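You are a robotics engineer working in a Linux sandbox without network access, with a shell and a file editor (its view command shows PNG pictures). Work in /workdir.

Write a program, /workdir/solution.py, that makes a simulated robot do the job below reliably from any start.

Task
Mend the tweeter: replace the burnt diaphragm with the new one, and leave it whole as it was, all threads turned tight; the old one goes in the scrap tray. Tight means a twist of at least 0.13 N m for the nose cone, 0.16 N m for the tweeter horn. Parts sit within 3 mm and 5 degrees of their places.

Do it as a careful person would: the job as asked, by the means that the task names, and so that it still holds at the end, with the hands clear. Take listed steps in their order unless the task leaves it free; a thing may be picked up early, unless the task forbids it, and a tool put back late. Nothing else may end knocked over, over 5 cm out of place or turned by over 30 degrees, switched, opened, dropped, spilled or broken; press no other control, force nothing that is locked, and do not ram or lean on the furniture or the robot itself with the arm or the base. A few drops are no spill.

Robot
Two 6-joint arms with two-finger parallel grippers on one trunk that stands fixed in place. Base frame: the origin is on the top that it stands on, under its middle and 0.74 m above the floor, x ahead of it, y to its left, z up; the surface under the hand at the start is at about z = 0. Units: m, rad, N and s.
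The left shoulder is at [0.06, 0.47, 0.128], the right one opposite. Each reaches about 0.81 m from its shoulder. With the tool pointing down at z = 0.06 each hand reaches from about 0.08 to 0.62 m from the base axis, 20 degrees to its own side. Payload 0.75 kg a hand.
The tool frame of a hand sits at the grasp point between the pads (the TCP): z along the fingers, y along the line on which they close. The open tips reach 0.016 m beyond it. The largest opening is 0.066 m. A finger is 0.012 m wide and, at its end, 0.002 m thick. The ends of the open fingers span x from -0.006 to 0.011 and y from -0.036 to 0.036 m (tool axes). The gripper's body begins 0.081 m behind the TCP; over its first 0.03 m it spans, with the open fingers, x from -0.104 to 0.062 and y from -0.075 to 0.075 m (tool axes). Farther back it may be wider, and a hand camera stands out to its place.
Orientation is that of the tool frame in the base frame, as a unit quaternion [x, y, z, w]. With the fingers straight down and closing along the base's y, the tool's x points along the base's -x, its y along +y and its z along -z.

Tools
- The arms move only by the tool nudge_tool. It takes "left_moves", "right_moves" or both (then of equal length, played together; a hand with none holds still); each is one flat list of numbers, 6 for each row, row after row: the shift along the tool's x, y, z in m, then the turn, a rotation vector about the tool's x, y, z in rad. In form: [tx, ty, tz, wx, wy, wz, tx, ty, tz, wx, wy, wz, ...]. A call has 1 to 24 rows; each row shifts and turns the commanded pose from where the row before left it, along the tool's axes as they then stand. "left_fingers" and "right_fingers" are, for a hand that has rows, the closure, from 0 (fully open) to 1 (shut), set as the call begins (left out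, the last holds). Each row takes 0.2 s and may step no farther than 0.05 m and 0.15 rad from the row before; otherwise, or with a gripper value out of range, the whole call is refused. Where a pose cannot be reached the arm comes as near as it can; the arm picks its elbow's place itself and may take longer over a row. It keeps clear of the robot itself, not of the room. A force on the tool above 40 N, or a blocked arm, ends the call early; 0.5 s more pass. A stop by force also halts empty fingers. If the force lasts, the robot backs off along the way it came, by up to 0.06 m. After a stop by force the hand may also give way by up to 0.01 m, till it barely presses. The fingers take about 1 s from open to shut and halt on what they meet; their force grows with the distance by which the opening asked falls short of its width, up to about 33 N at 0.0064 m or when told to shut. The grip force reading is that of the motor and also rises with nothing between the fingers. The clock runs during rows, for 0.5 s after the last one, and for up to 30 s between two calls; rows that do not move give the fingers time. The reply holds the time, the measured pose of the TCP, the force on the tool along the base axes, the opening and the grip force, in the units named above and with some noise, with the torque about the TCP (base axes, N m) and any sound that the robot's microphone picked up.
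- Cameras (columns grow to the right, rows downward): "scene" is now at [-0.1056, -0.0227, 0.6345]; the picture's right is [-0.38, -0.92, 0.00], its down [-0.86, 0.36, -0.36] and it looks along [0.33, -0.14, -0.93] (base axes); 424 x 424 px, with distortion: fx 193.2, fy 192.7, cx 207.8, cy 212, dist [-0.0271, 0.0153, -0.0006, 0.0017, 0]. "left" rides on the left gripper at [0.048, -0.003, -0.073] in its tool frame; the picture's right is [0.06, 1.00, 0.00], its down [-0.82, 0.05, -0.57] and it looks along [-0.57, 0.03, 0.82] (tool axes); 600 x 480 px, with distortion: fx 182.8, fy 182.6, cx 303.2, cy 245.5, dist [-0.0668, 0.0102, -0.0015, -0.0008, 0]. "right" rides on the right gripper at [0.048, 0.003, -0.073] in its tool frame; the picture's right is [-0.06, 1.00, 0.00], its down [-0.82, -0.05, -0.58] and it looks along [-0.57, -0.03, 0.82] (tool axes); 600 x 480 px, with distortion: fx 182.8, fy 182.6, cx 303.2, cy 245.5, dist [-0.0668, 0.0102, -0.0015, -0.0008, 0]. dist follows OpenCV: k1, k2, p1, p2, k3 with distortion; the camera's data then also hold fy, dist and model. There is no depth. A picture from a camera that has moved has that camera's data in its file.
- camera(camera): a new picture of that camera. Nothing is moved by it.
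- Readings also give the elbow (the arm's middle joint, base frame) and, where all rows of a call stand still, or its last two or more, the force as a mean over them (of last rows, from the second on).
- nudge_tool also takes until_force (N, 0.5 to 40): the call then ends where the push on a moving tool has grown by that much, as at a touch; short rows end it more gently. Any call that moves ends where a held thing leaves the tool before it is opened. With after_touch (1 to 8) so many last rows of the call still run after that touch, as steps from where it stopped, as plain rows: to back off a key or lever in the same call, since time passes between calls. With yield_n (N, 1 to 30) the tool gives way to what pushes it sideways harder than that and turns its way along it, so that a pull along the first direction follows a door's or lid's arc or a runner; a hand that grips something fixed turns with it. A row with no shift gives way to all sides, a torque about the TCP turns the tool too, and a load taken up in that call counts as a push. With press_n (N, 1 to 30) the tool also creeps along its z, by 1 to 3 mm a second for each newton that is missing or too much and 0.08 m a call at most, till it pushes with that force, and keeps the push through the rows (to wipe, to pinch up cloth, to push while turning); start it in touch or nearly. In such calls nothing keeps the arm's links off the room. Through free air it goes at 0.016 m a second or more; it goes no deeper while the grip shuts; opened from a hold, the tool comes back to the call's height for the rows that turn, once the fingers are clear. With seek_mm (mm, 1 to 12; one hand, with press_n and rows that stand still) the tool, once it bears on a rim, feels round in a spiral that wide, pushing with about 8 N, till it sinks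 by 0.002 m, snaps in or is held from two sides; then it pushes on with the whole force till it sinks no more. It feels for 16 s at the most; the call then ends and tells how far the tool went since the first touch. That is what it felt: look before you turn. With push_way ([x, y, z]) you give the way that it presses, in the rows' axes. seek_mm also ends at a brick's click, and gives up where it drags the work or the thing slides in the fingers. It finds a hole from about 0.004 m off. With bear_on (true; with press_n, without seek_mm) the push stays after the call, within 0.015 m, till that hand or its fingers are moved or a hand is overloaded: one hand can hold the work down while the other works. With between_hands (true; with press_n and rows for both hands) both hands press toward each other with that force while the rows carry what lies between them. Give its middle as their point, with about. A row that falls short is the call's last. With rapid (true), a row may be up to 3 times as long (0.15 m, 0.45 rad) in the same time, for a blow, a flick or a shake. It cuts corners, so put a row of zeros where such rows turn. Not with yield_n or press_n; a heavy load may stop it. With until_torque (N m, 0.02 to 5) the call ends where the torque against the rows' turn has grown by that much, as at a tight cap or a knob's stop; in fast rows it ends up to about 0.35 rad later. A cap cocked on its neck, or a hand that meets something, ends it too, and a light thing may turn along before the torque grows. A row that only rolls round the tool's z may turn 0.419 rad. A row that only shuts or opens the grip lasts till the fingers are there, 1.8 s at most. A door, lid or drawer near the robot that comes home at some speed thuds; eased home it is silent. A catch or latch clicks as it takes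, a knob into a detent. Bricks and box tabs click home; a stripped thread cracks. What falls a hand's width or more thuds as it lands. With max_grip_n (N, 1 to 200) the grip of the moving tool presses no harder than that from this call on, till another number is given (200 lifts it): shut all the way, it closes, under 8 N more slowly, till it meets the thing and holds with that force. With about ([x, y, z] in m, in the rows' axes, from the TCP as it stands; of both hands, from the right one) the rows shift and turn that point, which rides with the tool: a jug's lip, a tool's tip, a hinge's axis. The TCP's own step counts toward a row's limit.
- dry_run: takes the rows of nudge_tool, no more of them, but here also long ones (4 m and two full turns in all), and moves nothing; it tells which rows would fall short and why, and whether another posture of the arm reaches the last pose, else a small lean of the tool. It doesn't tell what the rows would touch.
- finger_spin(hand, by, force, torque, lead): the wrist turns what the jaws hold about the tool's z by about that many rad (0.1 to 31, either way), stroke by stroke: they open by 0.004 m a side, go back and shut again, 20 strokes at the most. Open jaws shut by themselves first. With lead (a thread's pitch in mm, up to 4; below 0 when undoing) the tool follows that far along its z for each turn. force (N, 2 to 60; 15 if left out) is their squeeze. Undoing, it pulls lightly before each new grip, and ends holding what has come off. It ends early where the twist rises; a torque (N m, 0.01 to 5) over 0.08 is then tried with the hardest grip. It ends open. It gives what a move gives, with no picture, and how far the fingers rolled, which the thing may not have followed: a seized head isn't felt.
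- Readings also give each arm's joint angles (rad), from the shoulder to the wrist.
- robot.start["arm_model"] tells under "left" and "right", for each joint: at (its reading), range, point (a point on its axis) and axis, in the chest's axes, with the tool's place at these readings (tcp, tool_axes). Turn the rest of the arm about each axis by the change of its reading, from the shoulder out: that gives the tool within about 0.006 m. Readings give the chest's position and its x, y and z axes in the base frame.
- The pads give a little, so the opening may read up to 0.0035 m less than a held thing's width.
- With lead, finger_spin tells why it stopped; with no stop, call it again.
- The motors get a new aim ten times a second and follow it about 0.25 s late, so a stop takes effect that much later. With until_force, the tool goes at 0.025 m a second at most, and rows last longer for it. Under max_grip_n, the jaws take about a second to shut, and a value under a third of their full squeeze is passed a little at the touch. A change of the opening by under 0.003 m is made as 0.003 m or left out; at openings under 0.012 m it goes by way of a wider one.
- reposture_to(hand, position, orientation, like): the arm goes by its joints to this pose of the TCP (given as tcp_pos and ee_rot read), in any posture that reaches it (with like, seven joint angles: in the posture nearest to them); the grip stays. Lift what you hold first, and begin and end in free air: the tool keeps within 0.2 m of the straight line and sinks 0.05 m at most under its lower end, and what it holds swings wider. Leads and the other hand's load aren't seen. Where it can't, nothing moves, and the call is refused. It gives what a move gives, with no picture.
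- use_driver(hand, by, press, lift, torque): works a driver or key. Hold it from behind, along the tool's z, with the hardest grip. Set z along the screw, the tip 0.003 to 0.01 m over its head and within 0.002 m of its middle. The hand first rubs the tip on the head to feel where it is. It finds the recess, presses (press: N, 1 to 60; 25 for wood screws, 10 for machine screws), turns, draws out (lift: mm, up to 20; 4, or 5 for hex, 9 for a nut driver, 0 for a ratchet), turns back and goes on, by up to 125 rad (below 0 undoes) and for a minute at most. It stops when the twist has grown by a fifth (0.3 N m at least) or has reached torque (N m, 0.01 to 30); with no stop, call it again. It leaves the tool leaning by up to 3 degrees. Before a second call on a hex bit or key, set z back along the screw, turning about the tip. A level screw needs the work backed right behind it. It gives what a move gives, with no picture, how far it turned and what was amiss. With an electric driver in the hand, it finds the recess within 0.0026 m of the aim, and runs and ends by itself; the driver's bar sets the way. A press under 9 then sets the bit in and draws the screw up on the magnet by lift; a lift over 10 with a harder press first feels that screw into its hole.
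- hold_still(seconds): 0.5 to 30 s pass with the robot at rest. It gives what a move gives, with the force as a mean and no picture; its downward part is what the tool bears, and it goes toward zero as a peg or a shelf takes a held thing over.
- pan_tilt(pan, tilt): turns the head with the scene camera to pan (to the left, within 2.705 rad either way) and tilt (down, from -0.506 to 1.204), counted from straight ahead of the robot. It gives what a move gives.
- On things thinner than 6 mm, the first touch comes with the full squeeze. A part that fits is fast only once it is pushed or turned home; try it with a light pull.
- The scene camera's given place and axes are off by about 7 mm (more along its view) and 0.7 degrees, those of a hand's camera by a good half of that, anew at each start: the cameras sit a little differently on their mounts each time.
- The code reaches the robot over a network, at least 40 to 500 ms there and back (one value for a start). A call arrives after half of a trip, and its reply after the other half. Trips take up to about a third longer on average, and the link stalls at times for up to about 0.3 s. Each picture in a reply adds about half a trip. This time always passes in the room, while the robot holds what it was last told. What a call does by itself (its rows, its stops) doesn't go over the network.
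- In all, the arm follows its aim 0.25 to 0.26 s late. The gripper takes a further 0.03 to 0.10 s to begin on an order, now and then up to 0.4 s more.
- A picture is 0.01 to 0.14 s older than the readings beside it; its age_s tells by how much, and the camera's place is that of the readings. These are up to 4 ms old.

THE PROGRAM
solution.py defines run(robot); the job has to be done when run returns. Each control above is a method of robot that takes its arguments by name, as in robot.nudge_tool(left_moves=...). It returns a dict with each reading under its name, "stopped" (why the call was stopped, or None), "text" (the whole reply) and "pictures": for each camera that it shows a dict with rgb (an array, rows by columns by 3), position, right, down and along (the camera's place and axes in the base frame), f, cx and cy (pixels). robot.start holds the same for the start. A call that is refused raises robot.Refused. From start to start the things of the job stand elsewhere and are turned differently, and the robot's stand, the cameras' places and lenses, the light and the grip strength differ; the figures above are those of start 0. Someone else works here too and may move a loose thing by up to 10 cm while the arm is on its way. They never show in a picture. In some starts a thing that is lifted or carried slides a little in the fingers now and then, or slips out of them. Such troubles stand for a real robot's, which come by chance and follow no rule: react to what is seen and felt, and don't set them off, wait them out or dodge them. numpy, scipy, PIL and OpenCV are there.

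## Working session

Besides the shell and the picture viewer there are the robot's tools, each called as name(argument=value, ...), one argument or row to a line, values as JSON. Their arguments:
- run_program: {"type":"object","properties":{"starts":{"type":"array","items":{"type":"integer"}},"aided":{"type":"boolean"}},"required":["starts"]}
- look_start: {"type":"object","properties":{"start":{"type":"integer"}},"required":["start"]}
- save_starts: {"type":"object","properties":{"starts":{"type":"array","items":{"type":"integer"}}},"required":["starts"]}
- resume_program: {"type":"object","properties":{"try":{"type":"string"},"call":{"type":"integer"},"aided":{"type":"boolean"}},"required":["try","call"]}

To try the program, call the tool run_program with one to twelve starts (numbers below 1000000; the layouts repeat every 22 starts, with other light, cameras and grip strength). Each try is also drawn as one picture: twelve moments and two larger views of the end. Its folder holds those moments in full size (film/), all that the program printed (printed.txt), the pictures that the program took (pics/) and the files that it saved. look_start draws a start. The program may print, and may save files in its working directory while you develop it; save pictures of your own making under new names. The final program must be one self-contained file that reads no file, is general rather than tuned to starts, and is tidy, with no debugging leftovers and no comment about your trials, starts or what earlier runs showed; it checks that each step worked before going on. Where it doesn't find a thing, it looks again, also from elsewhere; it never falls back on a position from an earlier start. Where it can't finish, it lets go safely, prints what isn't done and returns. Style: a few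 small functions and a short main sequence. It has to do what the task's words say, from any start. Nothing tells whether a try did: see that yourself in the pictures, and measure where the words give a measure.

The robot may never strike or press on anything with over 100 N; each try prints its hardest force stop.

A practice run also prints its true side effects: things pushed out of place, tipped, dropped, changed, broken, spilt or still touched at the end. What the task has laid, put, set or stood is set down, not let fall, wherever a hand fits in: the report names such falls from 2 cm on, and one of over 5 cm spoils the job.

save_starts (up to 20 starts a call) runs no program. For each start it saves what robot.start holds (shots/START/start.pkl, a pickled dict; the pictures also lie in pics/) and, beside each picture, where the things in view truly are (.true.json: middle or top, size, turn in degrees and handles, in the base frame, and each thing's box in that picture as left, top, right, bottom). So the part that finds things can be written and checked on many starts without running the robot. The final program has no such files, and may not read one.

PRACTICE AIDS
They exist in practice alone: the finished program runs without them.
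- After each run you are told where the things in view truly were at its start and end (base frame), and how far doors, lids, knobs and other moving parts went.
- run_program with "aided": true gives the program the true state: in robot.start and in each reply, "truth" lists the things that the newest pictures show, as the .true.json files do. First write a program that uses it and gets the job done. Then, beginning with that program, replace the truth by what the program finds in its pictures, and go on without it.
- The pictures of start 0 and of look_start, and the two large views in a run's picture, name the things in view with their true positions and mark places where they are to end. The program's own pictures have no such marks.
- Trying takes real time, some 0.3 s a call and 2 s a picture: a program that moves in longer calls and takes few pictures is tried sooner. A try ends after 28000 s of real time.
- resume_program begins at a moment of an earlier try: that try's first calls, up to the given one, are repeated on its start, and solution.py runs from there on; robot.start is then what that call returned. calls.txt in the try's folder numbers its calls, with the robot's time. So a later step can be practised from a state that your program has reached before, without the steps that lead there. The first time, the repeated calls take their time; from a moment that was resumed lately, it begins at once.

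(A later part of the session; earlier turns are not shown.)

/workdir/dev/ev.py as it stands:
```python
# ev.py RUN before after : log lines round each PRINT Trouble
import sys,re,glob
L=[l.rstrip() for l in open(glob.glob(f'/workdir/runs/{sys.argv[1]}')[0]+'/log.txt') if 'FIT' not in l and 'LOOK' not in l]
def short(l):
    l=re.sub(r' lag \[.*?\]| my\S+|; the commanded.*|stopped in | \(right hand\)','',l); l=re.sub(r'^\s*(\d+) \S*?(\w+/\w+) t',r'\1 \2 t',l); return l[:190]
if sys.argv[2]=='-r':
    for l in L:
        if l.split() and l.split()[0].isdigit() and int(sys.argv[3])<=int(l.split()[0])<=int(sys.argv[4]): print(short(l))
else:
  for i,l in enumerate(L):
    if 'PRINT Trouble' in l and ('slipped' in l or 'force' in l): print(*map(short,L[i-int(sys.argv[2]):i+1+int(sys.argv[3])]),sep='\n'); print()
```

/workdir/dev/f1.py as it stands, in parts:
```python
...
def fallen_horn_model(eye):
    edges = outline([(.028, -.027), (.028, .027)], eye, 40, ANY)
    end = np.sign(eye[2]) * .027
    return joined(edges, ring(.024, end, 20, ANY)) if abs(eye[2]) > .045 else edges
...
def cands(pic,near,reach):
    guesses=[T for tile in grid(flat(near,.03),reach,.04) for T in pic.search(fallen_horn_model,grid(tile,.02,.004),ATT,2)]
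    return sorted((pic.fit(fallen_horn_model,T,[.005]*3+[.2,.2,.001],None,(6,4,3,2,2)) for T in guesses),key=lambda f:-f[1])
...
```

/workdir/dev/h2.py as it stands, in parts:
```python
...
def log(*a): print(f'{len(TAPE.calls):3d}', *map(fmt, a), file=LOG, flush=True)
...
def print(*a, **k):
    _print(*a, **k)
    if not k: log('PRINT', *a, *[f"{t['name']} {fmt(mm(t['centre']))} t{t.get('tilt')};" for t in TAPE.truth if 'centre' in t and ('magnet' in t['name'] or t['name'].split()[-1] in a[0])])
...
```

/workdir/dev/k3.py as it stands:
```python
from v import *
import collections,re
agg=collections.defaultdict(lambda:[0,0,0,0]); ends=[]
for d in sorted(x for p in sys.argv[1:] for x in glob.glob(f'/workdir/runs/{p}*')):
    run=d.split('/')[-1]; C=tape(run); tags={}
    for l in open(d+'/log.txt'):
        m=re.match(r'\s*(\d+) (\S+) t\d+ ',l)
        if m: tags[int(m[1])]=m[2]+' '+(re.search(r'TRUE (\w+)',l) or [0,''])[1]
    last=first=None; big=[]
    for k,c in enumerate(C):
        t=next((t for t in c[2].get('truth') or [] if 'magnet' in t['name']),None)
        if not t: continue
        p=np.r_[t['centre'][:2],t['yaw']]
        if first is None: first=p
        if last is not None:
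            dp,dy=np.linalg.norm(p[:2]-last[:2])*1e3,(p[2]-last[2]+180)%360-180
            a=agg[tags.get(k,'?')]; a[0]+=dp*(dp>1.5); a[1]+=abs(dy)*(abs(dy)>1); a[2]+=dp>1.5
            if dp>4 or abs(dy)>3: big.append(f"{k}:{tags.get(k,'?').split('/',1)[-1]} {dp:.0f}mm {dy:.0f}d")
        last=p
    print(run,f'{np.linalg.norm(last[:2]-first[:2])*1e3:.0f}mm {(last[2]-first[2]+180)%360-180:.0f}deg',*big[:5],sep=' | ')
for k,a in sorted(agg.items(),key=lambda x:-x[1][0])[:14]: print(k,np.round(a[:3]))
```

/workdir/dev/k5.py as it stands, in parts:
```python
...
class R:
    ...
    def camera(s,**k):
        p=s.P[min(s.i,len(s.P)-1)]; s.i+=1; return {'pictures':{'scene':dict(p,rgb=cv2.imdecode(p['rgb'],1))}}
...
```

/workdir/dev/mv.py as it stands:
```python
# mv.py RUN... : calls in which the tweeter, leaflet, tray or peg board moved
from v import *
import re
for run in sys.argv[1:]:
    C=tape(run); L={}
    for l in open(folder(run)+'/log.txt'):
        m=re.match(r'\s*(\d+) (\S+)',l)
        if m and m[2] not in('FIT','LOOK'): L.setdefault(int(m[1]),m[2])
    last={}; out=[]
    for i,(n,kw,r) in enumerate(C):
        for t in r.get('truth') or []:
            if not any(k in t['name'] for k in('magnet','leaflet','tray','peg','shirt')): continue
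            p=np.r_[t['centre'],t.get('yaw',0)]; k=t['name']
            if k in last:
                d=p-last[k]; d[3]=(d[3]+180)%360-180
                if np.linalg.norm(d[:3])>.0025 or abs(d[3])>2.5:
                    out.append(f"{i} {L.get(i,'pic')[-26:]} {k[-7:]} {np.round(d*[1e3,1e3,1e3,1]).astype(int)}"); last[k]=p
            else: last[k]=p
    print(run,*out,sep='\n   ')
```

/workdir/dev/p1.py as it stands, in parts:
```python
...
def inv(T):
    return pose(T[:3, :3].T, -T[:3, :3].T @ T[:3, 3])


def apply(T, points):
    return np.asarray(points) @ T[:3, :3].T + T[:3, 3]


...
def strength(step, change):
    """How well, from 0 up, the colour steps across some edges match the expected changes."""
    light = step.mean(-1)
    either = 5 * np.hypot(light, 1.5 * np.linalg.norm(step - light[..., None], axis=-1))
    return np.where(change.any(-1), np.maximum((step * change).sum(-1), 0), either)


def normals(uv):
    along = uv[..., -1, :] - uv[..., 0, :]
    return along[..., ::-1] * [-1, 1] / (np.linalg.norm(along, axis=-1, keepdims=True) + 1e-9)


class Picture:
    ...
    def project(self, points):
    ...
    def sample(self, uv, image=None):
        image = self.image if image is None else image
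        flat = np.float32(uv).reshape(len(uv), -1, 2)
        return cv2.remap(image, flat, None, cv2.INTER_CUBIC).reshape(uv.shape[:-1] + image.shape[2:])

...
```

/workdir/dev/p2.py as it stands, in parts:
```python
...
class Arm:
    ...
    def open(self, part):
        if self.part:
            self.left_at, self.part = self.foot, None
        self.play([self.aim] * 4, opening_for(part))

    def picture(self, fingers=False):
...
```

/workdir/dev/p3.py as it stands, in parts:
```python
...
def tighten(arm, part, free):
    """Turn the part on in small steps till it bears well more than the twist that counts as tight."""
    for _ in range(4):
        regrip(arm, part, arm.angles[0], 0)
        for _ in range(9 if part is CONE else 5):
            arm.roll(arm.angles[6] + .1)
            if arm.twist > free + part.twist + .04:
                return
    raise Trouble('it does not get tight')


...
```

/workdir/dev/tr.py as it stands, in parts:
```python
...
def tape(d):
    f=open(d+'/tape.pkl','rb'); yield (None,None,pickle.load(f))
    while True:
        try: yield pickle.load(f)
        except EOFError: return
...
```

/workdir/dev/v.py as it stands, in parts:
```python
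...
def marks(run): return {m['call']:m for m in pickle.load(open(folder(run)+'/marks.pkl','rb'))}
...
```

run_program(
  starts=[200,201,202,203,204,205,206,207,208,209,210,211],
  aided=true,
)

```text
start 200: the program ran to its end; ended at 951 s after 420 calls; force stops 0; side effects: none; picture: runs/028_start200/film.png
truly, at the start (base frame, m): tweeter magnet middle [0.151, -0.031, 0.037], turned -84.0 degrees; new diaphragm middle [0.219, 0.165, 0.016], turned 16.0 degrees; nose cone middle [0.151, -0.031, 0.082], turned -84.0 degrees; tweeter horn middle [0.151, -0.031, 0.067], turned -84.0 degrees; burnt diaphragm middle [0.151, -0.031, 0.047], turned -84.0 degrees; scrap top [0.136, -0.223, 0.004], turned -108.0 degrees; tweeter leaflet middle [0.388, 0.024, 0.133], turned -89.0 degrees; peg board middle [0.171, 0.253, 0.008], turned -94.0 degrees; scrap tray middle [0.136, -0.223, 0.014], turned -108.0 degrees
truly, at the end (base frame, m): tweeter magnet middle [0.145, -0.045, 0.037], turned -81.0 degrees; new diaphragm middle [0.145, -0.044, 0.047], turned -35.0 degrees; nose cone middle [0.145, -0.045, 0.082], turned -74.0 degrees; tweeter horn middle [0.145, -0.045, 0.067], turned 127.0 degrees; burnt diaphragm middle [0.136, -0.221, 0.012], turned -121.0 degrees; scrap top [0.136, -0.223, 0.004], turned -108.0 degrees; blue t-shirt middle [0.367, 0.528, 0.044], its own corners (two of the hem, then the upper outer ends) [[0.359, 0.622, 0.003], [0.386, 0.518, 0.002], [0.239, 0.609, 0.012], [0.427, 0.597, 0.001]], the middle of its top edge [0.336, 0.418, 0.005], 12% lying open; peg board middle [0.171, 0.253, 0.008], turned -94.0 degrees; scrap tray middle [0.136, -0.223, 0.014], turned -108.0 degrees; tweeter leaflet middle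 [0.388, 0.024, 0.133], turned -89.0 degrees
The tweeter is mended.

start 201: the program ran to its end; ended at 960 s after 390 calls; force stops 0; side effects: none; picture: runs/028_start201/film.png
truly, at the start (base frame, m): tweeter magnet middle [0.165, -0.072, 0.037], turned -102.0 degrees; new diaphragm middle [0.174, 0.122, 0.016], turned 0.0 degrees; brass bush middle [0.165, -0.072, 0.06], turned -102.0 degrees; nose cone middle [0.165, -0.072, 0.082], turned -102.0 degrees; tweeter horn middle [0.165, -0.072, 0.067], turned -102.0 degrees; burnt diaphragm middle [0.165, -0.072, 0.047], turned -102.0 degrees; scrap top [0.202, -0.316, 0.004], turned -97.0 degrees; tweeter leaflet middle [0.384, -0.036, 0.133], turned -87.0 degrees; peg board middle [0.115, 0.171, 0.008], turned -94.0 degrees; scrap tray middle [0.202, -0.316, 0.014], turned -97.0 degrees
truly, at the end (base frame, m): tweeter magnet middle [0.166, -0.075, 0.037], turned -104.0 degrees; new diaphragm middle [0.166, -0.075, 0.047], turned -67.0 degrees; nose cone middle [0.166, -0.075, 0.082], turned 157.0 degrees; tweeter horn middle [0.166, -0.075, 0.067], turned 121.0 degrees; burnt diaphragm middle [0.197, -0.316, 0.012], turned -25.0 degrees; scrap top [0.202, -0.316, 0.004], turned -97.0 degrees; blue t-shirt middle [0.367, 0.428, 0.044], its own corners (two of the hem, then the upper outer ends) [[0.359, 0.522, 0.003], [0.386, 0.418, 0.002], [0.239, 0.509, 0.012], [0.427, 0.497, 0.001]], the middle of its top edge [0.336, 0.318, 0.005], 12% lying open; scrap tray middle [0.202, -0.316, 0.014], turned -97.0 degrees; peg board middle [0.115, 0.171, 0.008], turned -94.0 degrees; tweeter leaflet middle [0.384, -0.036, 0.133], turned -87.0 degrees
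The tweeter is mended.

start 202: the program ran to its end; ended at 933 s after 397 calls; force stops 0; side effects: none; picture: runs/028_start202/film.png
truly, at the start (base frame, m): tweeter magnet middle [0.15, -0.012, 0.037], turned -115.0 degrees; new diaphragm middle [0.177, 0.165, 0.016], turned 24.0 degrees; nose cone middle [0.15, -0.012, 0.082], turned -115.0 degrees; tweeter horn middle [0.15, -0.012, 0.067], turned -115.0 degrees; scrap top [0.16, -0.193, 0.004], turned -89.0 degrees; tweeter leaflet middle [0.391, -0.008, 0.133], turned -90.0 degrees; scrap tray middle [0.16, -0.193, 0.014], turned -89.0 degrees; peg board middle [0.102, 0.25, 0.008], turned -90.0 degrees
truly, at the end (base frame, m): tweeter magnet middle [0.15, -0.037, 0.037], turned -122.0 degrees; new diaphragm middle [0.15, -0.037, 0.047], turned -33.0 degrees; nose cone middle [0.15, -0.037, 0.082], turned -110.0 degrees; tweeter horn middle [0.15, -0.037, 0.067], turned 102.0 degrees; burnt diaphragm middle [0.16, -0.203, 0.012], turned -159.0 degrees; scrap top [0.159, -0.204, 0.004], turned -89.0 degrees; blue t-shirt middle [0.367, 0.528, 0.044], its own corners (two of the hem, then the upper outer ends) [[0.359, 0.622, 0.003], [0.386, 0.518, 0.002], [0.239, 0.609, 0.012], [0.427, 0.597, 0.001]], the middle of its top edge [0.336, 0.418, 0.005], 12% lying open; scrap tray middle [0.159, -0.204, 0.014], turned -89.0 degrees; peg board middle [0.102, 0.25, 0.008], turned -90.0 degrees
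The tweeter is mended.

start 203: the program ran to its end; ended at 1041 s after 427 calls; force stops 0; side effects: none; picture: runs/028_start203/film.png
truly, at the start (base frame, m): tweeter magnet middle [0.203, 0.024, 0.037], turned -83.0 degrees; new diaphragm middle [0.145, 0.167, 0.016], turned -131.0 degrees; brass bush middle [0.203, 0.024, 0.06], turned -83.0 degrees; nose cone middle [0.203, 0.024, 0.082], turned -83.0 degrees; tweeter horn middle [0.203, 0.024, 0.067], turned -83.0 degrees; burnt diaphragm middle [0.203, 0.024, 0.047], turned -83.0 degrees; scrap top [0.201, -0.264, 0.004], turned -74.0 degrees; tweeter leaflet middle [0.394, 0.043, 0.133], turned -89.0 degrees; scrap tray middle [0.201, -0.264, 0.014], turned -74.0 degrees; peg board middle [0.147, 0.253, 0.008], turned -74.0 degrees; blue t-shirt middle [0.368, 0.528, 0.044], its own corners (two of the hem, then the upper outer ends) [[0.36, 0.622, 0.003], [0.386, 0.518, 0.002], [0.239, 0.609, 0.012], [0.427, 0.597, 0.001]], the middle of its top edge [0.336, 0.418, 0.005], 12% lying open
truly, at the end (base frame, m): tweeter magnet middle [0.199, 0.011, 0.037], turned -83.0 degrees; new diaphragm middle [0.198, 0.012, 0.047], turned 179.0 degrees; nose cone middle [0.199, 0.011, 0.082], turned -12.0 degrees; tweeter horn middle [0.199, 0.011, 0.067], turned 169.0 degrees; burnt diaphragm middle [0.2, -0.264, 0.012], turned -28.0 degrees; scrap top [0.201, -0.264, 0.004], turned -74.0 degrees; blue t-shirt middle [0.368, 0.528, 0.044], its own corners (two of the hem, then the upper outer ends) [[0.36, 0.622, 0.003], [0.386, 0.518, 0.002], [0.239, 0.609, 0.012], [0.427, 0.597, 0.001]], the middle of its top edge [0.336, 0.418, 0.005], 12% lying open; scrap tray middle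 [0.201, -0.264, 0.014], turned -74.0 degrees; peg board middle [0.147, 0.253, 0.008], turned -74.0 degrees; tweeter leaflet middle [0.394, 0.043, 0.133], turned -89.0 degrees
The tweeter is mended.

start 204: the program ran to its end; ended at 929 s after 412 calls; force stops 0; side effects: none; picture: runs/028_start204/film.png
truly, at the start (base frame, m): tweeter magnet middle [0.162, -0.026, 0.037], turned -60.0 degrees; new diaphragm middle [0.144, 0.213, 0.016], turned 18.0 degrees; nose cone middle [0.162, -0.026, 0.082], turned -60.0 degrees; tweeter horn middle [0.162, -0.026, 0.067], turned -60.0 degrees; burnt diaphragm middle [0.162, -0.026, 0.047], turned -60.0 degrees; scrap top [0.139, -0.251, 0.004], turned -79.0 degrees; tweeter leaflet middle [0.403, 0.022, 0.133], turned -93.0 degrees; scrap tray middle [0.139, -0.251, 0.014], turned -79.0 degrees; peg board middle [0.155, 0.259, 0.008], turned -110.0 degrees
truly, at the end (base frame, m): tweeter magnet middle [0.162, -0.03, 0.037], turned -62.0 degrees; new diaphragm middle [0.162, -0.03, 0.047], turned -49.0 degrees; nose cone middle [0.162, -0.03, 0.082], turned 49.0 degrees; tweeter horn middle [0.162, -0.03, 0.067], turned 151.0 degrees; burnt diaphragm middle [0.14, -0.253, 0.012], turned 22.0 degrees; scrap top [0.139, -0.251, 0.004], turned -79.0 degrees; blue t-shirt middle [0.367, 0.528, 0.044], its own corners (two of the hem, then the upper outer ends) [[0.359, 0.622, 0.003], [0.386, 0.518, 0.002], [0.239, 0.609, 0.012], [0.427, 0.597, 0.001]], the middle of its top edge [0.336, 0.418, 0.005], 12% lying open; peg board middle [0.155, 0.259, 0.008], turned -110.0 degrees; scrap tray middle [0.139, -0.251, 0.014], turned -79.0 degrees
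The tweeter is mended.

start 205: the program ran to its end; ended at 929 s after 415 calls; force stops 0; side effects: none; picture: runs/028_start205/film.png
truly, at the start (base frame, m): tweeter magnet middle [0.152, -0.129, 0.037], turned -82.0 degrees; new diaphragm middle [0.104, 0.121, 0.016], turned -163.0 degrees; nose cone middle [0.152, -0.129, 0.082], turned -82.0 degrees; tweeter horn middle [0.152, -0.129, 0.067], turned -82.0 degrees; scrap top [0.115, -0.304, 0.004], turned -94.0 degrees; blue t-shirt middle [0.368, 0.428, 0.044], its own corners (two of the hem, then the upper outer ends) [[0.36, 0.522, 0.003], [0.386, 0.418, 0.002], [0.239, 0.509, 0.012], [0.427, 0.497, 0.001]], the middle of its top edge [0.336, 0.318, 0.005], 12% lying open; tweeter leaflet middle [0.392, -0.12, 0.133], turned -97.0 degrees; scrap tray middle [0.115, -0.304, 0.014], turned -94.0 degrees
truly, at the end (base frame, m): tweeter magnet middle [0.151, -0.133, 0.037], turned -83.0 degrees; new diaphragm middle [0.152, -0.133, 0.047], turned 107.0 degrees; nose cone middle [0.151, -0.133, 0.082], turned -179.0 degrees; tweeter horn middle [0.151, -0.133, 0.067], turned 141.0 degrees; burnt diaphragm middle [0.114, -0.302, 0.012], turned 31.0 degrees; scrap top [0.115, -0.304, 0.004], turned -94.0 degrees; blue t-shirt middle [0.368, 0.428, 0.044], its own corners (two of the hem, then the upper outer ends) [[0.36, 0.522, 0.003], [0.386, 0.418, 0.002], [0.239, 0.509, 0.012], [0.427, 0.497, 0.001]], the middle of its top edge [0.336, 0.318, 0.005], 12% lying open; scrap tray middle [0.115, -0.304, 0.014], turned -94.0 degrees; tweeter leaflet middle [0.392, -0.12, 0.133], turned -97.0 degrees; peg board middle [0.103, 0.167, 0.008], turned -89.0 degrees
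The tweeter is mended.

start 206: the program ran to its end; ended at 907 s after 381 calls; force stops 0; side effects: none; picture: runs/028_start206/film.png
truly, at the start (base frame, m): tweeter magnet middle [0.156, -0.004, 0.037], turned -54.0 degrees; new diaphragm middle [0.095, 0.162, 0.014], turned -38.0 degrees; brass bush middle [0.156, -0.004, 0.06], turned -54.0 degrees; nose cone middle [0.156, -0.004, 0.082], turned -54.0 degrees; tweeter horn middle [0.156, -0.004, 0.067], turned -54.0 degrees; burnt diaphragm middle [0.156, -0.004, 0.047], turned -54.0 degrees; scrap top [0.169, -0.228, 0.004], turned -110.0 degrees; tweeter leaflet middle [0.393, 0.045, 0.133], turned -91.0 degrees; scrap tray middle [0.169, -0.228, 0.014], turned -110.0 degrees; peg board middle [0.162, 0.252, 0.008], turned -104.0 degrees
truly, at the end (base frame, m): tweeter magnet middle [0.153, -0.016, 0.037], turned -58.0 degrees; new diaphragm middle [0.153, -0.016, 0.047], turned -114.0 degrees; brass bush middle [0.153, -0.016, 0.06], turned 28.0 degrees; nose cone middle [0.153, -0.016, 0.082], turned 177.0 degrees; tweeter horn middle [0.153, -0.016, 0.067], turned 173.0 degrees; burnt diaphragm middle [0.166, -0.226, 0.012], turned 24.0 degrees; scrap top [0.168, -0.226, 0.004], turned -110.0 degrees; blue t-shirt middle [0.367, 0.528, 0.044], its own corners (two of the hem, then the upper outer ends) [[0.359, 0.622, 0.003], [0.386, 0.518, 0.002], [0.239, 0.609, 0.012], [0.427, 0.597, 0.001]], the middle of its top edge [0.336, 0.418, 0.005], 12% lying open; peg board middle [0.162, 0.252, 0.008], turned -104.0 degrees; scrap tray middle [0.168, -0.226, 0.014], turned -110.0 degrees; tweeter leaflet middle [0.393, 0.045, 0.133], turned -91.0 degrees
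The tweeter is mended.

start 207: the program ran to its end; ended at 846 s after 381 calls; force stops 0; side effects: none; picture: runs/028_start207/film.png
truly, at the start (base frame, m): tweeter magnet middle [0.157, -0.09, 0.037], turned -126.0 degrees; new diaphragm middle [0.102, 0.172, 0.016], turned -159.0 degrees; nose cone middle [0.157, -0.09, 0.082], turned -126.0 degrees; tweeter horn middle [0.157, -0.09, 0.067], turned -126.0 degrees; scrap top [0.123, -0.29, 0.004], turned -115.0 degrees; blue t-shirt middle [0.368, 0.428, 0.044], its own corners (two of the hem, then the upper outer ends) [[0.36, 0.522, 0.003], [0.386, 0.418, 0.002], [0.239, 0.509, 0.012], [0.427, 0.497, 0.001]], the middle of its top edge [0.336, 0.318, 0.005], 12% lying open; tweeter leaflet middle [0.403, -0.141, 0.133], turned -88.0 degrees; scrap tray middle [0.123, -0.29, 0.014], turned -115.0 degrees; peg board middle [0.158, 0.199, 0.008], turned -57.0 degrees
truly, at the end (base frame, m): tweeter magnet middle [0.153, -0.099, 0.037], turned -127.0 degrees; new diaphragm middle [0.153, -0.099, 0.047], turned 107.0 degrees; nose cone middle [0.153, -0.099, 0.082], turned -40.0 degrees; tweeter horn middle [0.153, -0.099, 0.067], turned 99.0 degrees; burnt diaphragm middle [0.127, -0.286, 0.012], turned -19.0 degrees; scrap top [0.123, -0.29, 0.004], turned -115.0 degrees; blue t-shirt middle [0.368, 0.428, 0.044], its own corners (two of the hem, then the upper outer ends) [[0.36, 0.522, 0.003], [0.386, 0.418, 0.002], [0.239, 0.509, 0.012], [0.427, 0.497, 0.001]], the middle of its top edge [0.336, 0.318, 0.005], 12% lying open; scrap tray middle [0.123, -0.29, 0.014], turned -115.0 degrees; tweeter leaflet middle [0.403, -0.141, 0.133], turned -88.0 degrees; peg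 board middle [0.158, 0.199, 0.008], turned -57.0 degrees
The tweeter is mended.

start 208: the program ran to its end; ended at 950 s after 408 calls; force stops 0; side effects: none; picture: runs/028_start208/film.png
truly, at the start (base frame, m): tweeter magnet middle [0.16, 0.009, 0.037], turned -116.0 degrees; new diaphragm middle [0.173, 0.23, 0.016], turned 23.0 degrees; nose cone middle [0.16, 0.009, 0.082], turned -116.0 degrees; tweeter horn middle [0.16, 0.009, 0.067], turned -116.0 degrees; scrap top [0.175, -0.236, 0.004], turned -63.0 degrees; tweeter leaflet middle [0.404, -0.069, 0.133], turned -91.0 degrees; scrap tray middle [0.175, -0.236, 0.014], turned -63.0 degrees; peg board middle [0.161, 0.269, 0.008], turned -120.0 degrees; blue t-shirt middle [0.368, 0.528, 0.044], its own corners (two of the hem, then the upper outer ends) [[0.36, 0.622, 0.003], [0.386, 0.518, 0.002], [0.239, 0.609, 0.012], [0.427, 0.597, 0.001]], the middle of its top edge [0.336, 0.418, 0.005], 12% lying open
truly, at the end (base frame, m): tweeter magnet middle [0.157, -0.004, 0.037], turned -121.0 degrees; new diaphragm middle [0.157, -0.004, 0.047], turned 73.0 degrees; nose cone middle [0.157, -0.004, 0.082], turned -47.0 degrees; tweeter horn middle [0.157, -0.004, 0.067], turned 101.0 degrees; burnt diaphragm middle [0.174, -0.238, 0.012], turned -49.0 degrees; scrap top [0.175, -0.236, 0.004], turned -63.0 degrees; blue t-shirt middle [0.368, 0.528, 0.044], its own corners (two of the hem, then the upper outer ends) [[0.36, 0.622, 0.003], [0.386, 0.518, 0.002], [0.239, 0.609, 0.012], [0.427, 0.597, 0.001]], the middle of its top edge [0.336, 0.418, 0.005], 12% lying open; peg board middle [0.161, 0.269, 0.008], turned -120.0 degrees; scrap tray middle [0.175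, -0.236, 0.014], turned -63.0 degrees; tweeter leaflet middle [0.404, -0.069, 0.133], turned -91.0 degrees
The tweeter is mended.

start 209: the program ran to its end; ended at 905 s after 405 calls; force stops 0; side effects: none; picture: runs/028_start209/film.png
truly, at the start (base frame, m): tweeter magnet middle [0.222, -0.039, 0.037], turned -91.0 degrees; new diaphragm middle [0.104, 0.151, 0.013], turned 0.0 degrees; brass bush middle [0.222, -0.039, 0.06], turned -91.0 degrees; nose cone middle [0.222, -0.039, 0.082], turned -91.0 degrees; tweeter horn middle [0.222, -0.039, 0.067], turned -91.0 degrees; burnt diaphragm middle [0.222, -0.039, 0.047], turned -91.0 degrees; scrap top [0.128, -0.205, 0.004], turned -94.0 degrees; tweeter leaflet middle [0.405, 0.062, 0.133], turned -90.0 degrees; peg board middle [0.189, 0.236, 0.008], turned -86.0 degrees; scrap tray middle [0.128, -0.205, 0.014], turned -94.0 degrees
truly, at the end (base frame, m): tweeter magnet middle [0.213, -0.057, 0.037], turned -95.0 degrees; new diaphragm middle [0.214, -0.058, 0.047], turned -71.0 degrees; nose cone middle [0.213, -0.057, 0.082], turned -43.0 degrees; tweeter horn middle [0.213, -0.057, 0.067], turned 124.0 degrees; burnt diaphragm middle [0.128, -0.205, 0.012], turned -138.0 degrees; scrap top [0.128, -0.205, 0.004], turned -94.0 degrees; blue t-shirt middle [0.367, 0.528, 0.044], its own corners (two of the hem, then the upper outer ends) [[0.359, 0.622, 0.003], [0.386, 0.518, 0.002], [0.239, 0.609, 0.012], [0.427, 0.597, 0.001]], the middle of its top edge [0.336, 0.418, 0.005], 12% lying open; peg board middle [0.189, 0.236, 0.008], turned -86.0 degrees; scrap tray middle [0.128, -0.205, 0.014], turned -94.0 degrees; tweeter leaflet middle [0.405, 0.062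, 0.133], turned -90.0 degrees
The tweeter is mended.

start 210: the program ran to its end; ended at 901 s after 412 calls; force stops 0; side effects: none; picture: runs/028_start210/film.png
truly, at the start (base frame, m): tweeter magnet middle [0.227, -0.036, 0.037], turned -89.0 degrees; new diaphragm middle [0.11, 0.165, 0.016], turned -104.0 degrees; nose cone middle [0.227, -0.036, 0.082], turned -89.0 degrees; tweeter horn middle [0.227, -0.036, 0.067], turned -89.0 degrees; burnt diaphragm middle [0.227, -0.036, 0.047], turned -89.0 degrees; scrap top [0.193, -0.241, 0.004], turned -90.0 degrees; tweeter leaflet middle [0.406, 0.006, 0.133], turned -90.0 degrees; scrap tray middle [0.193, -0.241, 0.014], turned -90.0 degrees; peg board middle [0.136, 0.219, 0.008], turned -104.0 degrees; blue t-shirt middle [0.367, 0.478, 0.044], its own corners (two of the hem, then the upper outer ends) [[0.359, 0.572, 0.003], [0.386, 0.468, 0.002], [0.239, 0.559, 0.012], [0.427, 0.547, 0.001]], the middle of its top edge [0.336, 0.368, 0.005], 12% lying open
truly, at the end (base frame, m): tweeter magnet middle [0.225, -0.047, 0.037], turned -93.0 degrees; new diaphragm middle [0.225, -0.047, 0.047], turned 178.0 degrees; nose cone middle [0.225, -0.047, 0.082], turned -27.0 degrees; tweeter horn middle [0.225, -0.047, 0.067], turned 83.0 degrees; burnt diaphragm middle [0.193, -0.242, 0.012], turned -17.0 degrees; scrap top [0.193, -0.241, 0.004], turned -90.0 degrees; blue t-shirt middle [0.367, 0.478, 0.044], its own corners (two of the hem, then the upper outer ends) [[0.359, 0.572, 0.003], [0.386, 0.468, 0.002], [0.239, 0.559, 0.012], [0.427, 0.547, 0.001]], the middle of its top edge [0.336, 0.368, 0.005], 12% lying open; scrap tray middle [0.193, -0.241, 0.014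], turned -90.0 degrees; peg board middle [0.14, 0.216, 0.008], turned -103.0 degrees
The tweeter is mended.

start 211: the program ran to its end; ended at 1088 s after 407 calls; force stops 0; side effects: none; picture: runs/028_start211/film.png
truly, at the start (base frame, m): tweeter magnet middle [0.16, -0.053, 0.037], turned -82.0 degrees; new diaphragm middle [0.103, 0.13, 0.016], turned -36.0 degrees; nose cone middle [0.16, -0.053, 0.082], turned -82.0 degrees; tweeter horn middle [0.16, -0.053, 0.067], turned -82.0 degrees; scrap top [0.193, -0.274, 0.004], turned -112.0 degrees; tweeter leaflet middle [0.399, -0.068, 0.133], turned -92.0 degrees; peg board middle [0.161, 0.192, 0.008], turned -67.0 degrees; scrap tray middle [0.193, -0.274, 0.014], turned -112.0 degrees; blue t-shirt middle [0.368, 0.428, 0.044], its own corners (two of the hem, then the upper outer ends) [[0.36, 0.522, 0.003], [0.386, 0.418, 0.002], [0.239, 0.509, 0.012], [0.427, 0.497, 0.001]], the middle of its top edge [0.336, 0.318, 0.005], 12% lying open
truly, at the end (base frame, m): tweeter magnet middle [0.152, -0.061, 0.037], turned -84.0 degrees; new diaphragm middle [0.152, -0.061, 0.047], turned -104.0 degrees; nose cone middle [0.152, -0.061, 0.082], turned -178.0 degrees; tweeter horn middle [0.152, -0.061, 0.067], turned 143.0 degrees; burnt diaphragm middle [0.192, -0.275, 0.012], turned -5.0 degrees; scrap top [0.193, -0.274, 0.004], turned -112.0 degrees; blue t-shirt middle [0.368, 0.428, 0.044], its own corners (two of the hem, then the upper outer ends) [[0.36, 0.522, 0.003], [0.386, 0.418, 0.002], [0.239, 0.509, 0.012], [0.427, 0.497, 0.001]], the middle of its top edge [0.336, 0.318, 0.005], 12% lying open; scrap tray middle [0.193, -0.274, 0.014], turned -112.0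 degrees; peg board middle [0.161, 0.192, 0.008], turned -67.0 degrees; tweeter leaflet middle [0.399, -0.068, 0.133], turned -92.0 degrees
The tweeter is mended.
```

```bash
cd /workdir/dev; cat > k7.py <<'EOF'
import glob,sys,re,numpy as np
for d in sorted(x for p in sys.argv[1:] for x in glob.glob(f'/workdir/runs/{p}*')):
    out={}; 
    for l in open(d+'/log.txt'):
        m=re.match(r'\s*(\d+) (\S+) t\d+ r .*Tz (\S+) w (\S+) .*TRUE (\w+) .*? y(\d+)',l) or re.match(r'\s*(\d+) (\S+) t\d+ r .*Tz (\S+) w (\S+) ()()',l)
        if not m: continue
        key='cone' if float(m[4])<30 else 'horn'
        if m[2].endswith('run_down/roll'): out.setdefault(key,[]).append(('S' if 'STOP' in l else 'f')+str(round(100*float(m[3])))+(f'@{m[6]}' if 'STOP' in l else ''))
        if m[2].endswith('tighten/roll'): out.setdefault(key,[]).append(f'{round(100*float(m[3]))}@{m[6]}')
    for k,v in out.items(): print(d[-3:],k,*v)
EOF
python3 k7.py 028; python3 k3.py 028 | head -12 | cut -c1-200; python3 mv.py 028 2>&1 | cut -c1-200 | head -20
```

```text
200 cone f12 f12 f8 f12 f12 f18 S-25@10 19@10 32@7
200 horn f14 f9 f12 S-29@219 28@214 36@209
201 cone f4 f11 f10 f7 f10 S-11@266 28@261
201 horn f7 f11 f9 S-28@230 33@225
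202 cone f9 f10 f7 f12 f9 f16 S-22@16 30@12
202 horn f11 f13 f14 S-27@235 29@230 37@225
203 cone f12 f9 f7 f7 f6 S-20@76 29@71
203 horn f5 f7 f12 f10 f13 f12 f22 S-29@257 35@252
204 cone f6 f10 f13 f10 f11 f9 f15 f11 S-19@122 20@121 20@119 26@115 36@111
204 horn f13 f12 f6 f20 S-25@218 37@214
205 cone f13 f8 f6 f10 f11 S-18@272 22@272 24@270 25@267 32@263
205 horn f14 f16 f5 S-30@234 32@229 35@224
206 cone f3 f7 f8 f6 f8 S-20@239 21@237 18@236 25@236
206 horn f10 f8 f8 S-21@237 28@232
207 cone f7 f11 f7 f10 f12 S-19@91 25@90 31@86
207 horn f11 f12 f10 S-28@231 39@226
208 cone f6 f10 f3 f8 f8 S-17@84 24@83 24@81 25@78 31@74
208 horn f4 f9 f6 S-28@228 30@223
209 cone f7 f8 f5 f8 f7 S-14@53 18@53 25@52
209 horn f8 f15 f13 S-22@235 30@230 33@225 35@220
210 cone f11 f11 f11 f6 f8 S-20@71 28@66
210 horn f6 f11 f6 f13 S-23@186 27@182 35@176
211 cone f9 f8 f11 f7 f13 S-23@267 19@267 21@267 27@266
211 horn f4 f10 f8 S-22@232 31@228
028_start200 | 15mm 3deg
028_start201 | 3mm -2deg
028_start202 | 25mm -7deg
028_start203 | 14mm 0deg
028_start204 | 4mm -2deg
028_start205 | 4mm -1deg
028_start206 | 12mm -4deg
028_start207 | 10mm -1deg
028_start208 | 13mm -5deg | 374:run_down/roll horn 2mm -4d
028_start209 | 20mm -4deg
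028_start210 | 11mm -4deg
028_start211 | 11mm -2deg | 380:run_down/roll horn 4mm -5d
028
   42 take_off/unscrew/roll  magnet [-2 -4  0  2]
   101 take_off/unscrew/roll  magnet [-3 -4  0  2]
   321 put_on/run_down/roll  magnet [-2 -3  0  1]
   399 put_on/run_down/roll  magnet [ 1 -3  0 -2]
```

```bash
cd /workdir/dev; sed -i 's/if arm.twist > free + part.twist + .04:/if arm.twist > free + part.twist + .06:/' p3.py; python3 v.py 026_start71 3 1.1 60,0,540,360 451_ 454_ 457_ && cp ../pics/m.png ../pics/a.png; python3 v.py 025_start58 3 1.1 60,0,540,360 65_ 73_ 78_ && python3 -c "
import cv2,numpy as np
cv2.imwrite('/workdir/pics/m.png',np.vstack([cv2.imread('/workdir/pics/a.png'),cv2.imread('/workdir/pics/m.png')]))" && echo ok; python3 ev.py 026_start71 4 2 | cut -c1-200
```

```text
ok
441 pick_up/glide t1060 r tcp [289.6 -264 44.4] tilt [0.1 0.3] q6 -0.005 F [1.7 0.3 3.5] Tz 0.1 w 66 0 TRUE nose [0 0 66] y14 t0
442 grip_loose/grip t1062 r tcp [289.6 -263.9 44.2] tilt [0.1 0.3] q6 -0.005 F [1.6 -0.9 5.8] Tz 0.04 w 55.6 33 TRUE nose [0 0 66] y14 t0
443 pick_up/glide t1064 r foot [288.3 -264.1 19.3] tilt [-0.2 0.1] q6 -0.005 F [0.4 0.4 -5.3] Tz 0.04 w 55.6 32.9 TRUE horn [287 -263 17] y1 t0
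444 approach/travel t1066 r foot [272.2 -271.9 129.1] tilt [-0.2 0.1] q6 -0.005 F [-0.4 0.1 0.2] Tz -0.02 w 0 26.1 TRUE horn [328 -327 1] y297 t90 STOP row 5: the held thing left the tool
444 PRINT Trouble with the horn: it has slipped out of the fingers. tweeter magnet [197 3 37] t0; tweeter horn [525 -324 28] t90;
445 let_go/open t1069 r tcp [273.1 -271.6 171.4] tilt [-0.2 0.1] q6 -0.005 F [0.2 -0.3 0.3] Tz -0.03 w 65.5 0.1 TRUE horn [328 -327 1] y297 t90
446 let_go/travel t1070 r tcp [274.4 -271.6 170.8] tilt [0.2 0.2] q6 -0.003 F [5.7 1.5 1.7] Tz 0.03 w 65.5 0.1 TRUE horn [328 -327 1] y297 t90
```

View /workdir/pics/m.png

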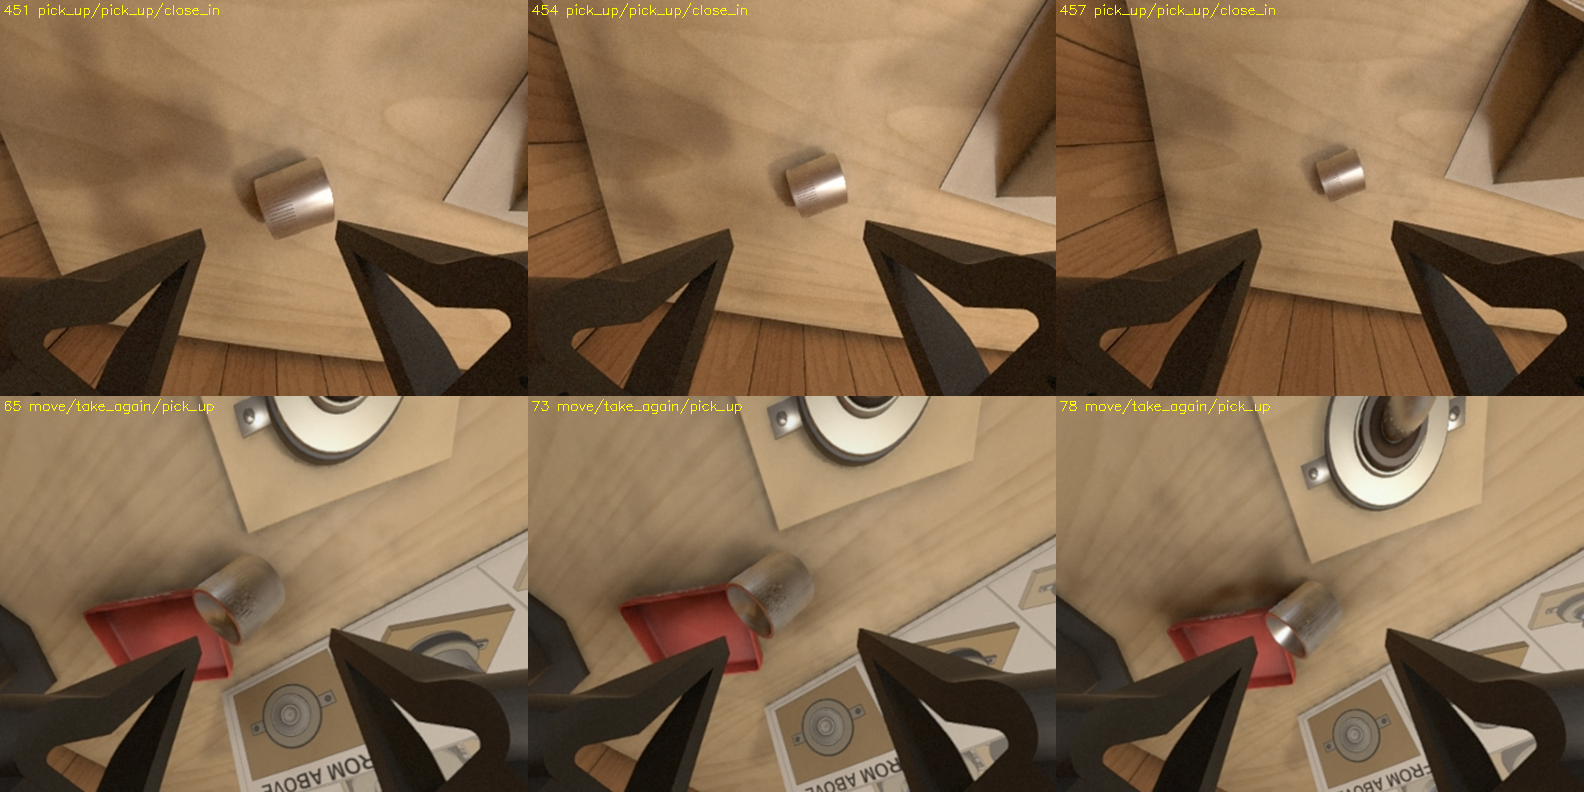

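```bash
cd /workdir/dev; cat > f2.py <<'EOF'
from f1 import *
def stats(pic,T):
    edges,change=fallen_horn_model(apply(inv(T),pic.camera[:3,3])); uv=pic.project(apply(T,edges)); clear=pic.sample(uv[:,2],pic.clear)>0
    n=normals(uv); across=np.arange(-2,2.01,.5)
    prof=pic.sample(uv[:,:,None]+across[:,None]*n[:,None,None]).mean(1)
    step=prof[:,2:]-prof[:,:-2]; s=strength(step,change[:,None])[:,2:-2].max(1)
    # the same with the step taken along the normal only
    return clear.mean(),np.mean(np.minimum(s,1)*clear),np.mean(np.minimum(s/2,1)*clear),np.mean(np.minimum(s/4,1)*clear),np.percentile(s[clear],25),np.exp(np.mean(np.log(np.minimum(s[clear],3))))
if __name__=='__main__':
  run,ks=[('026_start71',[451,454,457,460,463,470]),('025_start58',[65,73,78,85,88,132,135,141,144])][int(sys.argv[1])]
  M=marks(run); C=tape(run); out=[]
  for k in ks:
    if k not in M: continue
    t=next((t for t in C[k][2].get('truth',[]) if 'horn' in t['name']),None); pic=picture(C,M[k])
    F=cands(pic,M[k]['tool'][:3,3],.12); c=np.array(t['centre']) if t else np.ones(3)
    S=np.array([(f[1],*stats(pic,f[0]),f[0][2,3],np.linalg.norm(f[0][:3,3]-c)) for f in F if f[1]>.2])
    good=S[S[:,-1]<.015]; bad=S[S[:,-1]>.03]
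    print(run,k,t and t['tilt'],'GOOD',np.round(good[0],2) if len(good) else None,'\n      worst bad',np.round(bad[:,:-2].max(0),2),'full',np.round(bad[bad[:,1]>.85][:,:-2].max(0),2),flush=True)
EOF
(python3 f2.py 0 > /tmp/a.txt &  python3 f2.py 1 > /tmp/b.txt; wait); cat /tmp/a.txt /tmp/b.txt
```

```text
026_start71 451 90 GOOD [0.95 0.95 0.95 0.95 0.9  3.73 2.95 0.03 0.  ] 
      worst bad [0.54 1.   0.72 0.58 0.47 0.48 1.  ] full [0.53 1.   0.72 0.58 0.47 0.48 0.98]
026_start71 454 90 GOOD [0.92 1.   1.   0.98 0.87 3.09 2.78 0.03 0.  ] 
      worst bad [0.68 1.   0.77 0.7  0.61 0.6  1.26] full [0.68 1.   0.77 0.7  0.61 0.6  1.26]
026_start71 457 90 GOOD [0.93 1.   1.   0.98 0.84 2.89 2.73 0.03 0.  ] 
      worst bad [0.7  1.   0.79 0.7  0.55 0.54 1.33] full [0.69 1.   0.79 0.7  0.55 0.54 1.33]
026_start71 460 90 GOOD [0.9  1.   1.   0.96 0.71 2.03 2.47 0.03 0.  ] 
      worst bad [0.65 1.   0.76 0.57 0.41 0.78 1.15] full [0.65 1.   0.76 0.57 0.41 0.44 0.94]
025_start58 65 46 GOOD [0.64 1.   1.   0.97 0.79 2.37 2.57 0.04 0.01] 
      worst bad [0.84 1.   0.89 0.78 0.61 3.66 1.83] full [0.68 1.   0.89 0.78 0.61 1.34 1.62]
025_start58 73 46 GOOD [0.65 1.   1.   0.95 0.79 2.33 2.53 0.04 0.01] 
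      worst bad [0.87 1.   0.86 0.77 0.61 3.18 1.86] full [0.65 1.   0.86 0.77 0.61 1.17 1.61]
025_start58 78 46 GOOD [0.66 1.   0.99 0.94 0.8  2.15 2.46 0.04 0.01] 
      worst bad [0.69 1.   0.81 0.72 0.62 2.35 2.14] full [0.68 1.   0.81 0.68 0.56 0.74 1.3 ]
025_start58 85 46 GOOD [0.68 1.   0.98 0.89 0.67 1.52 2.13 0.04 0.01] 
      worst bad [0.93 1.   0.84 0.77 0.7  5.74 2.46] full [0.71 1.   0.84 0.77 0.7  1.19 1.63]
025_start58 88 46 GOOD [0.59 1.   1.   0.95 0.76 1.98 2.45 0.04 0.01] 
      worst bad [0.85 1.   0.85 0.74 0.64 1.76 1.82] full [0.73 1.   0.85 0.74 0.6  0.89 1.45]
025_start58 132 90 GOOD [0.74 1.   1.   0.97 0.84 2.49 2.66 0.03 0.01] 
      worst bad [0.68 1.   0.79 0.68 0.63 6.4  2.53] full [0.68 1.   0.79 0.67 0.63 0.63 1.14]
025_start58 135 90 GOOD [0.75 1.   1.   0.96 0.83 2.87 2.63 0.02 0.01] 
      worst bad [0.64 1.   0.83 0.7  0.62 3.24 2.09] full [0.64 1.   0.83 0.69 0.62 0.62 1.34]
025_start58 141 90 GOOD [0.76 1.   1.   0.94 0.8  2.59 2.52 0.03 0.01] 
      worst bad [0.91 1.   0.92 0.76 0.58 5.96 1.99] full [0.68 1.   0.92 0.76 0.58 1.   1.63]
025_start58 144 90 GOOD [0.78 1.   1.   0.96 0.83 2.93 2.63 0.02 0.01] 
      worst bad [0.87 1.   0.8  0.7  0.59 1.72 1.86] full [0.73 1.   0.8  0.65 0.54 0.79 1.42]Traceback (most recent call last):
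  File "/workdir/dev/f2.py", line 16, in <module>
    S=np.array([(f[1],*stats(pic,f[0]),f[0][2,3],np.linalg.norm(f[0][:3,3]-c)) for f in F if f[1]>.2])
                       ~~~~~^^^^^^^^^^
  File "/workdir/dev/f2.py", line 8, in stats
    return clear.mean(),np.mean(np.minimum(s,1)*clear),np.mean(np.minimum(s/2,1)*clear),np.mean(np.minimum(s/4,1)*clear),np.percentile(s[clear],25),np.exp(np.mean(np.log(np.minimum(s[clear],3))))
                                                                                                                         ~~~~~~~~~~~~~^^^^^^^^^^^^^
    return _quantile_unchecked(
        a, q, axis, out, overwrite_input, method, keepdims, weights)
    return _ureduce(a,
                    func=_quantile_ureduce_func,
    ...<5 lines>...
                    overwrite_input=overwrite_input,
                    method=method)
    r = func(a, **kwargs)
    result = _quantile(arr,
                       quantiles=q,
    ...<2 lines>...
                       out=out,
                       weights=wgt)
    slices_having_nans = np.isnan(arr[-1, ...])
                                  ~~~^^^^^^^^^
IndexError: index -1 is out of bounds for axis 0 with size 0
```

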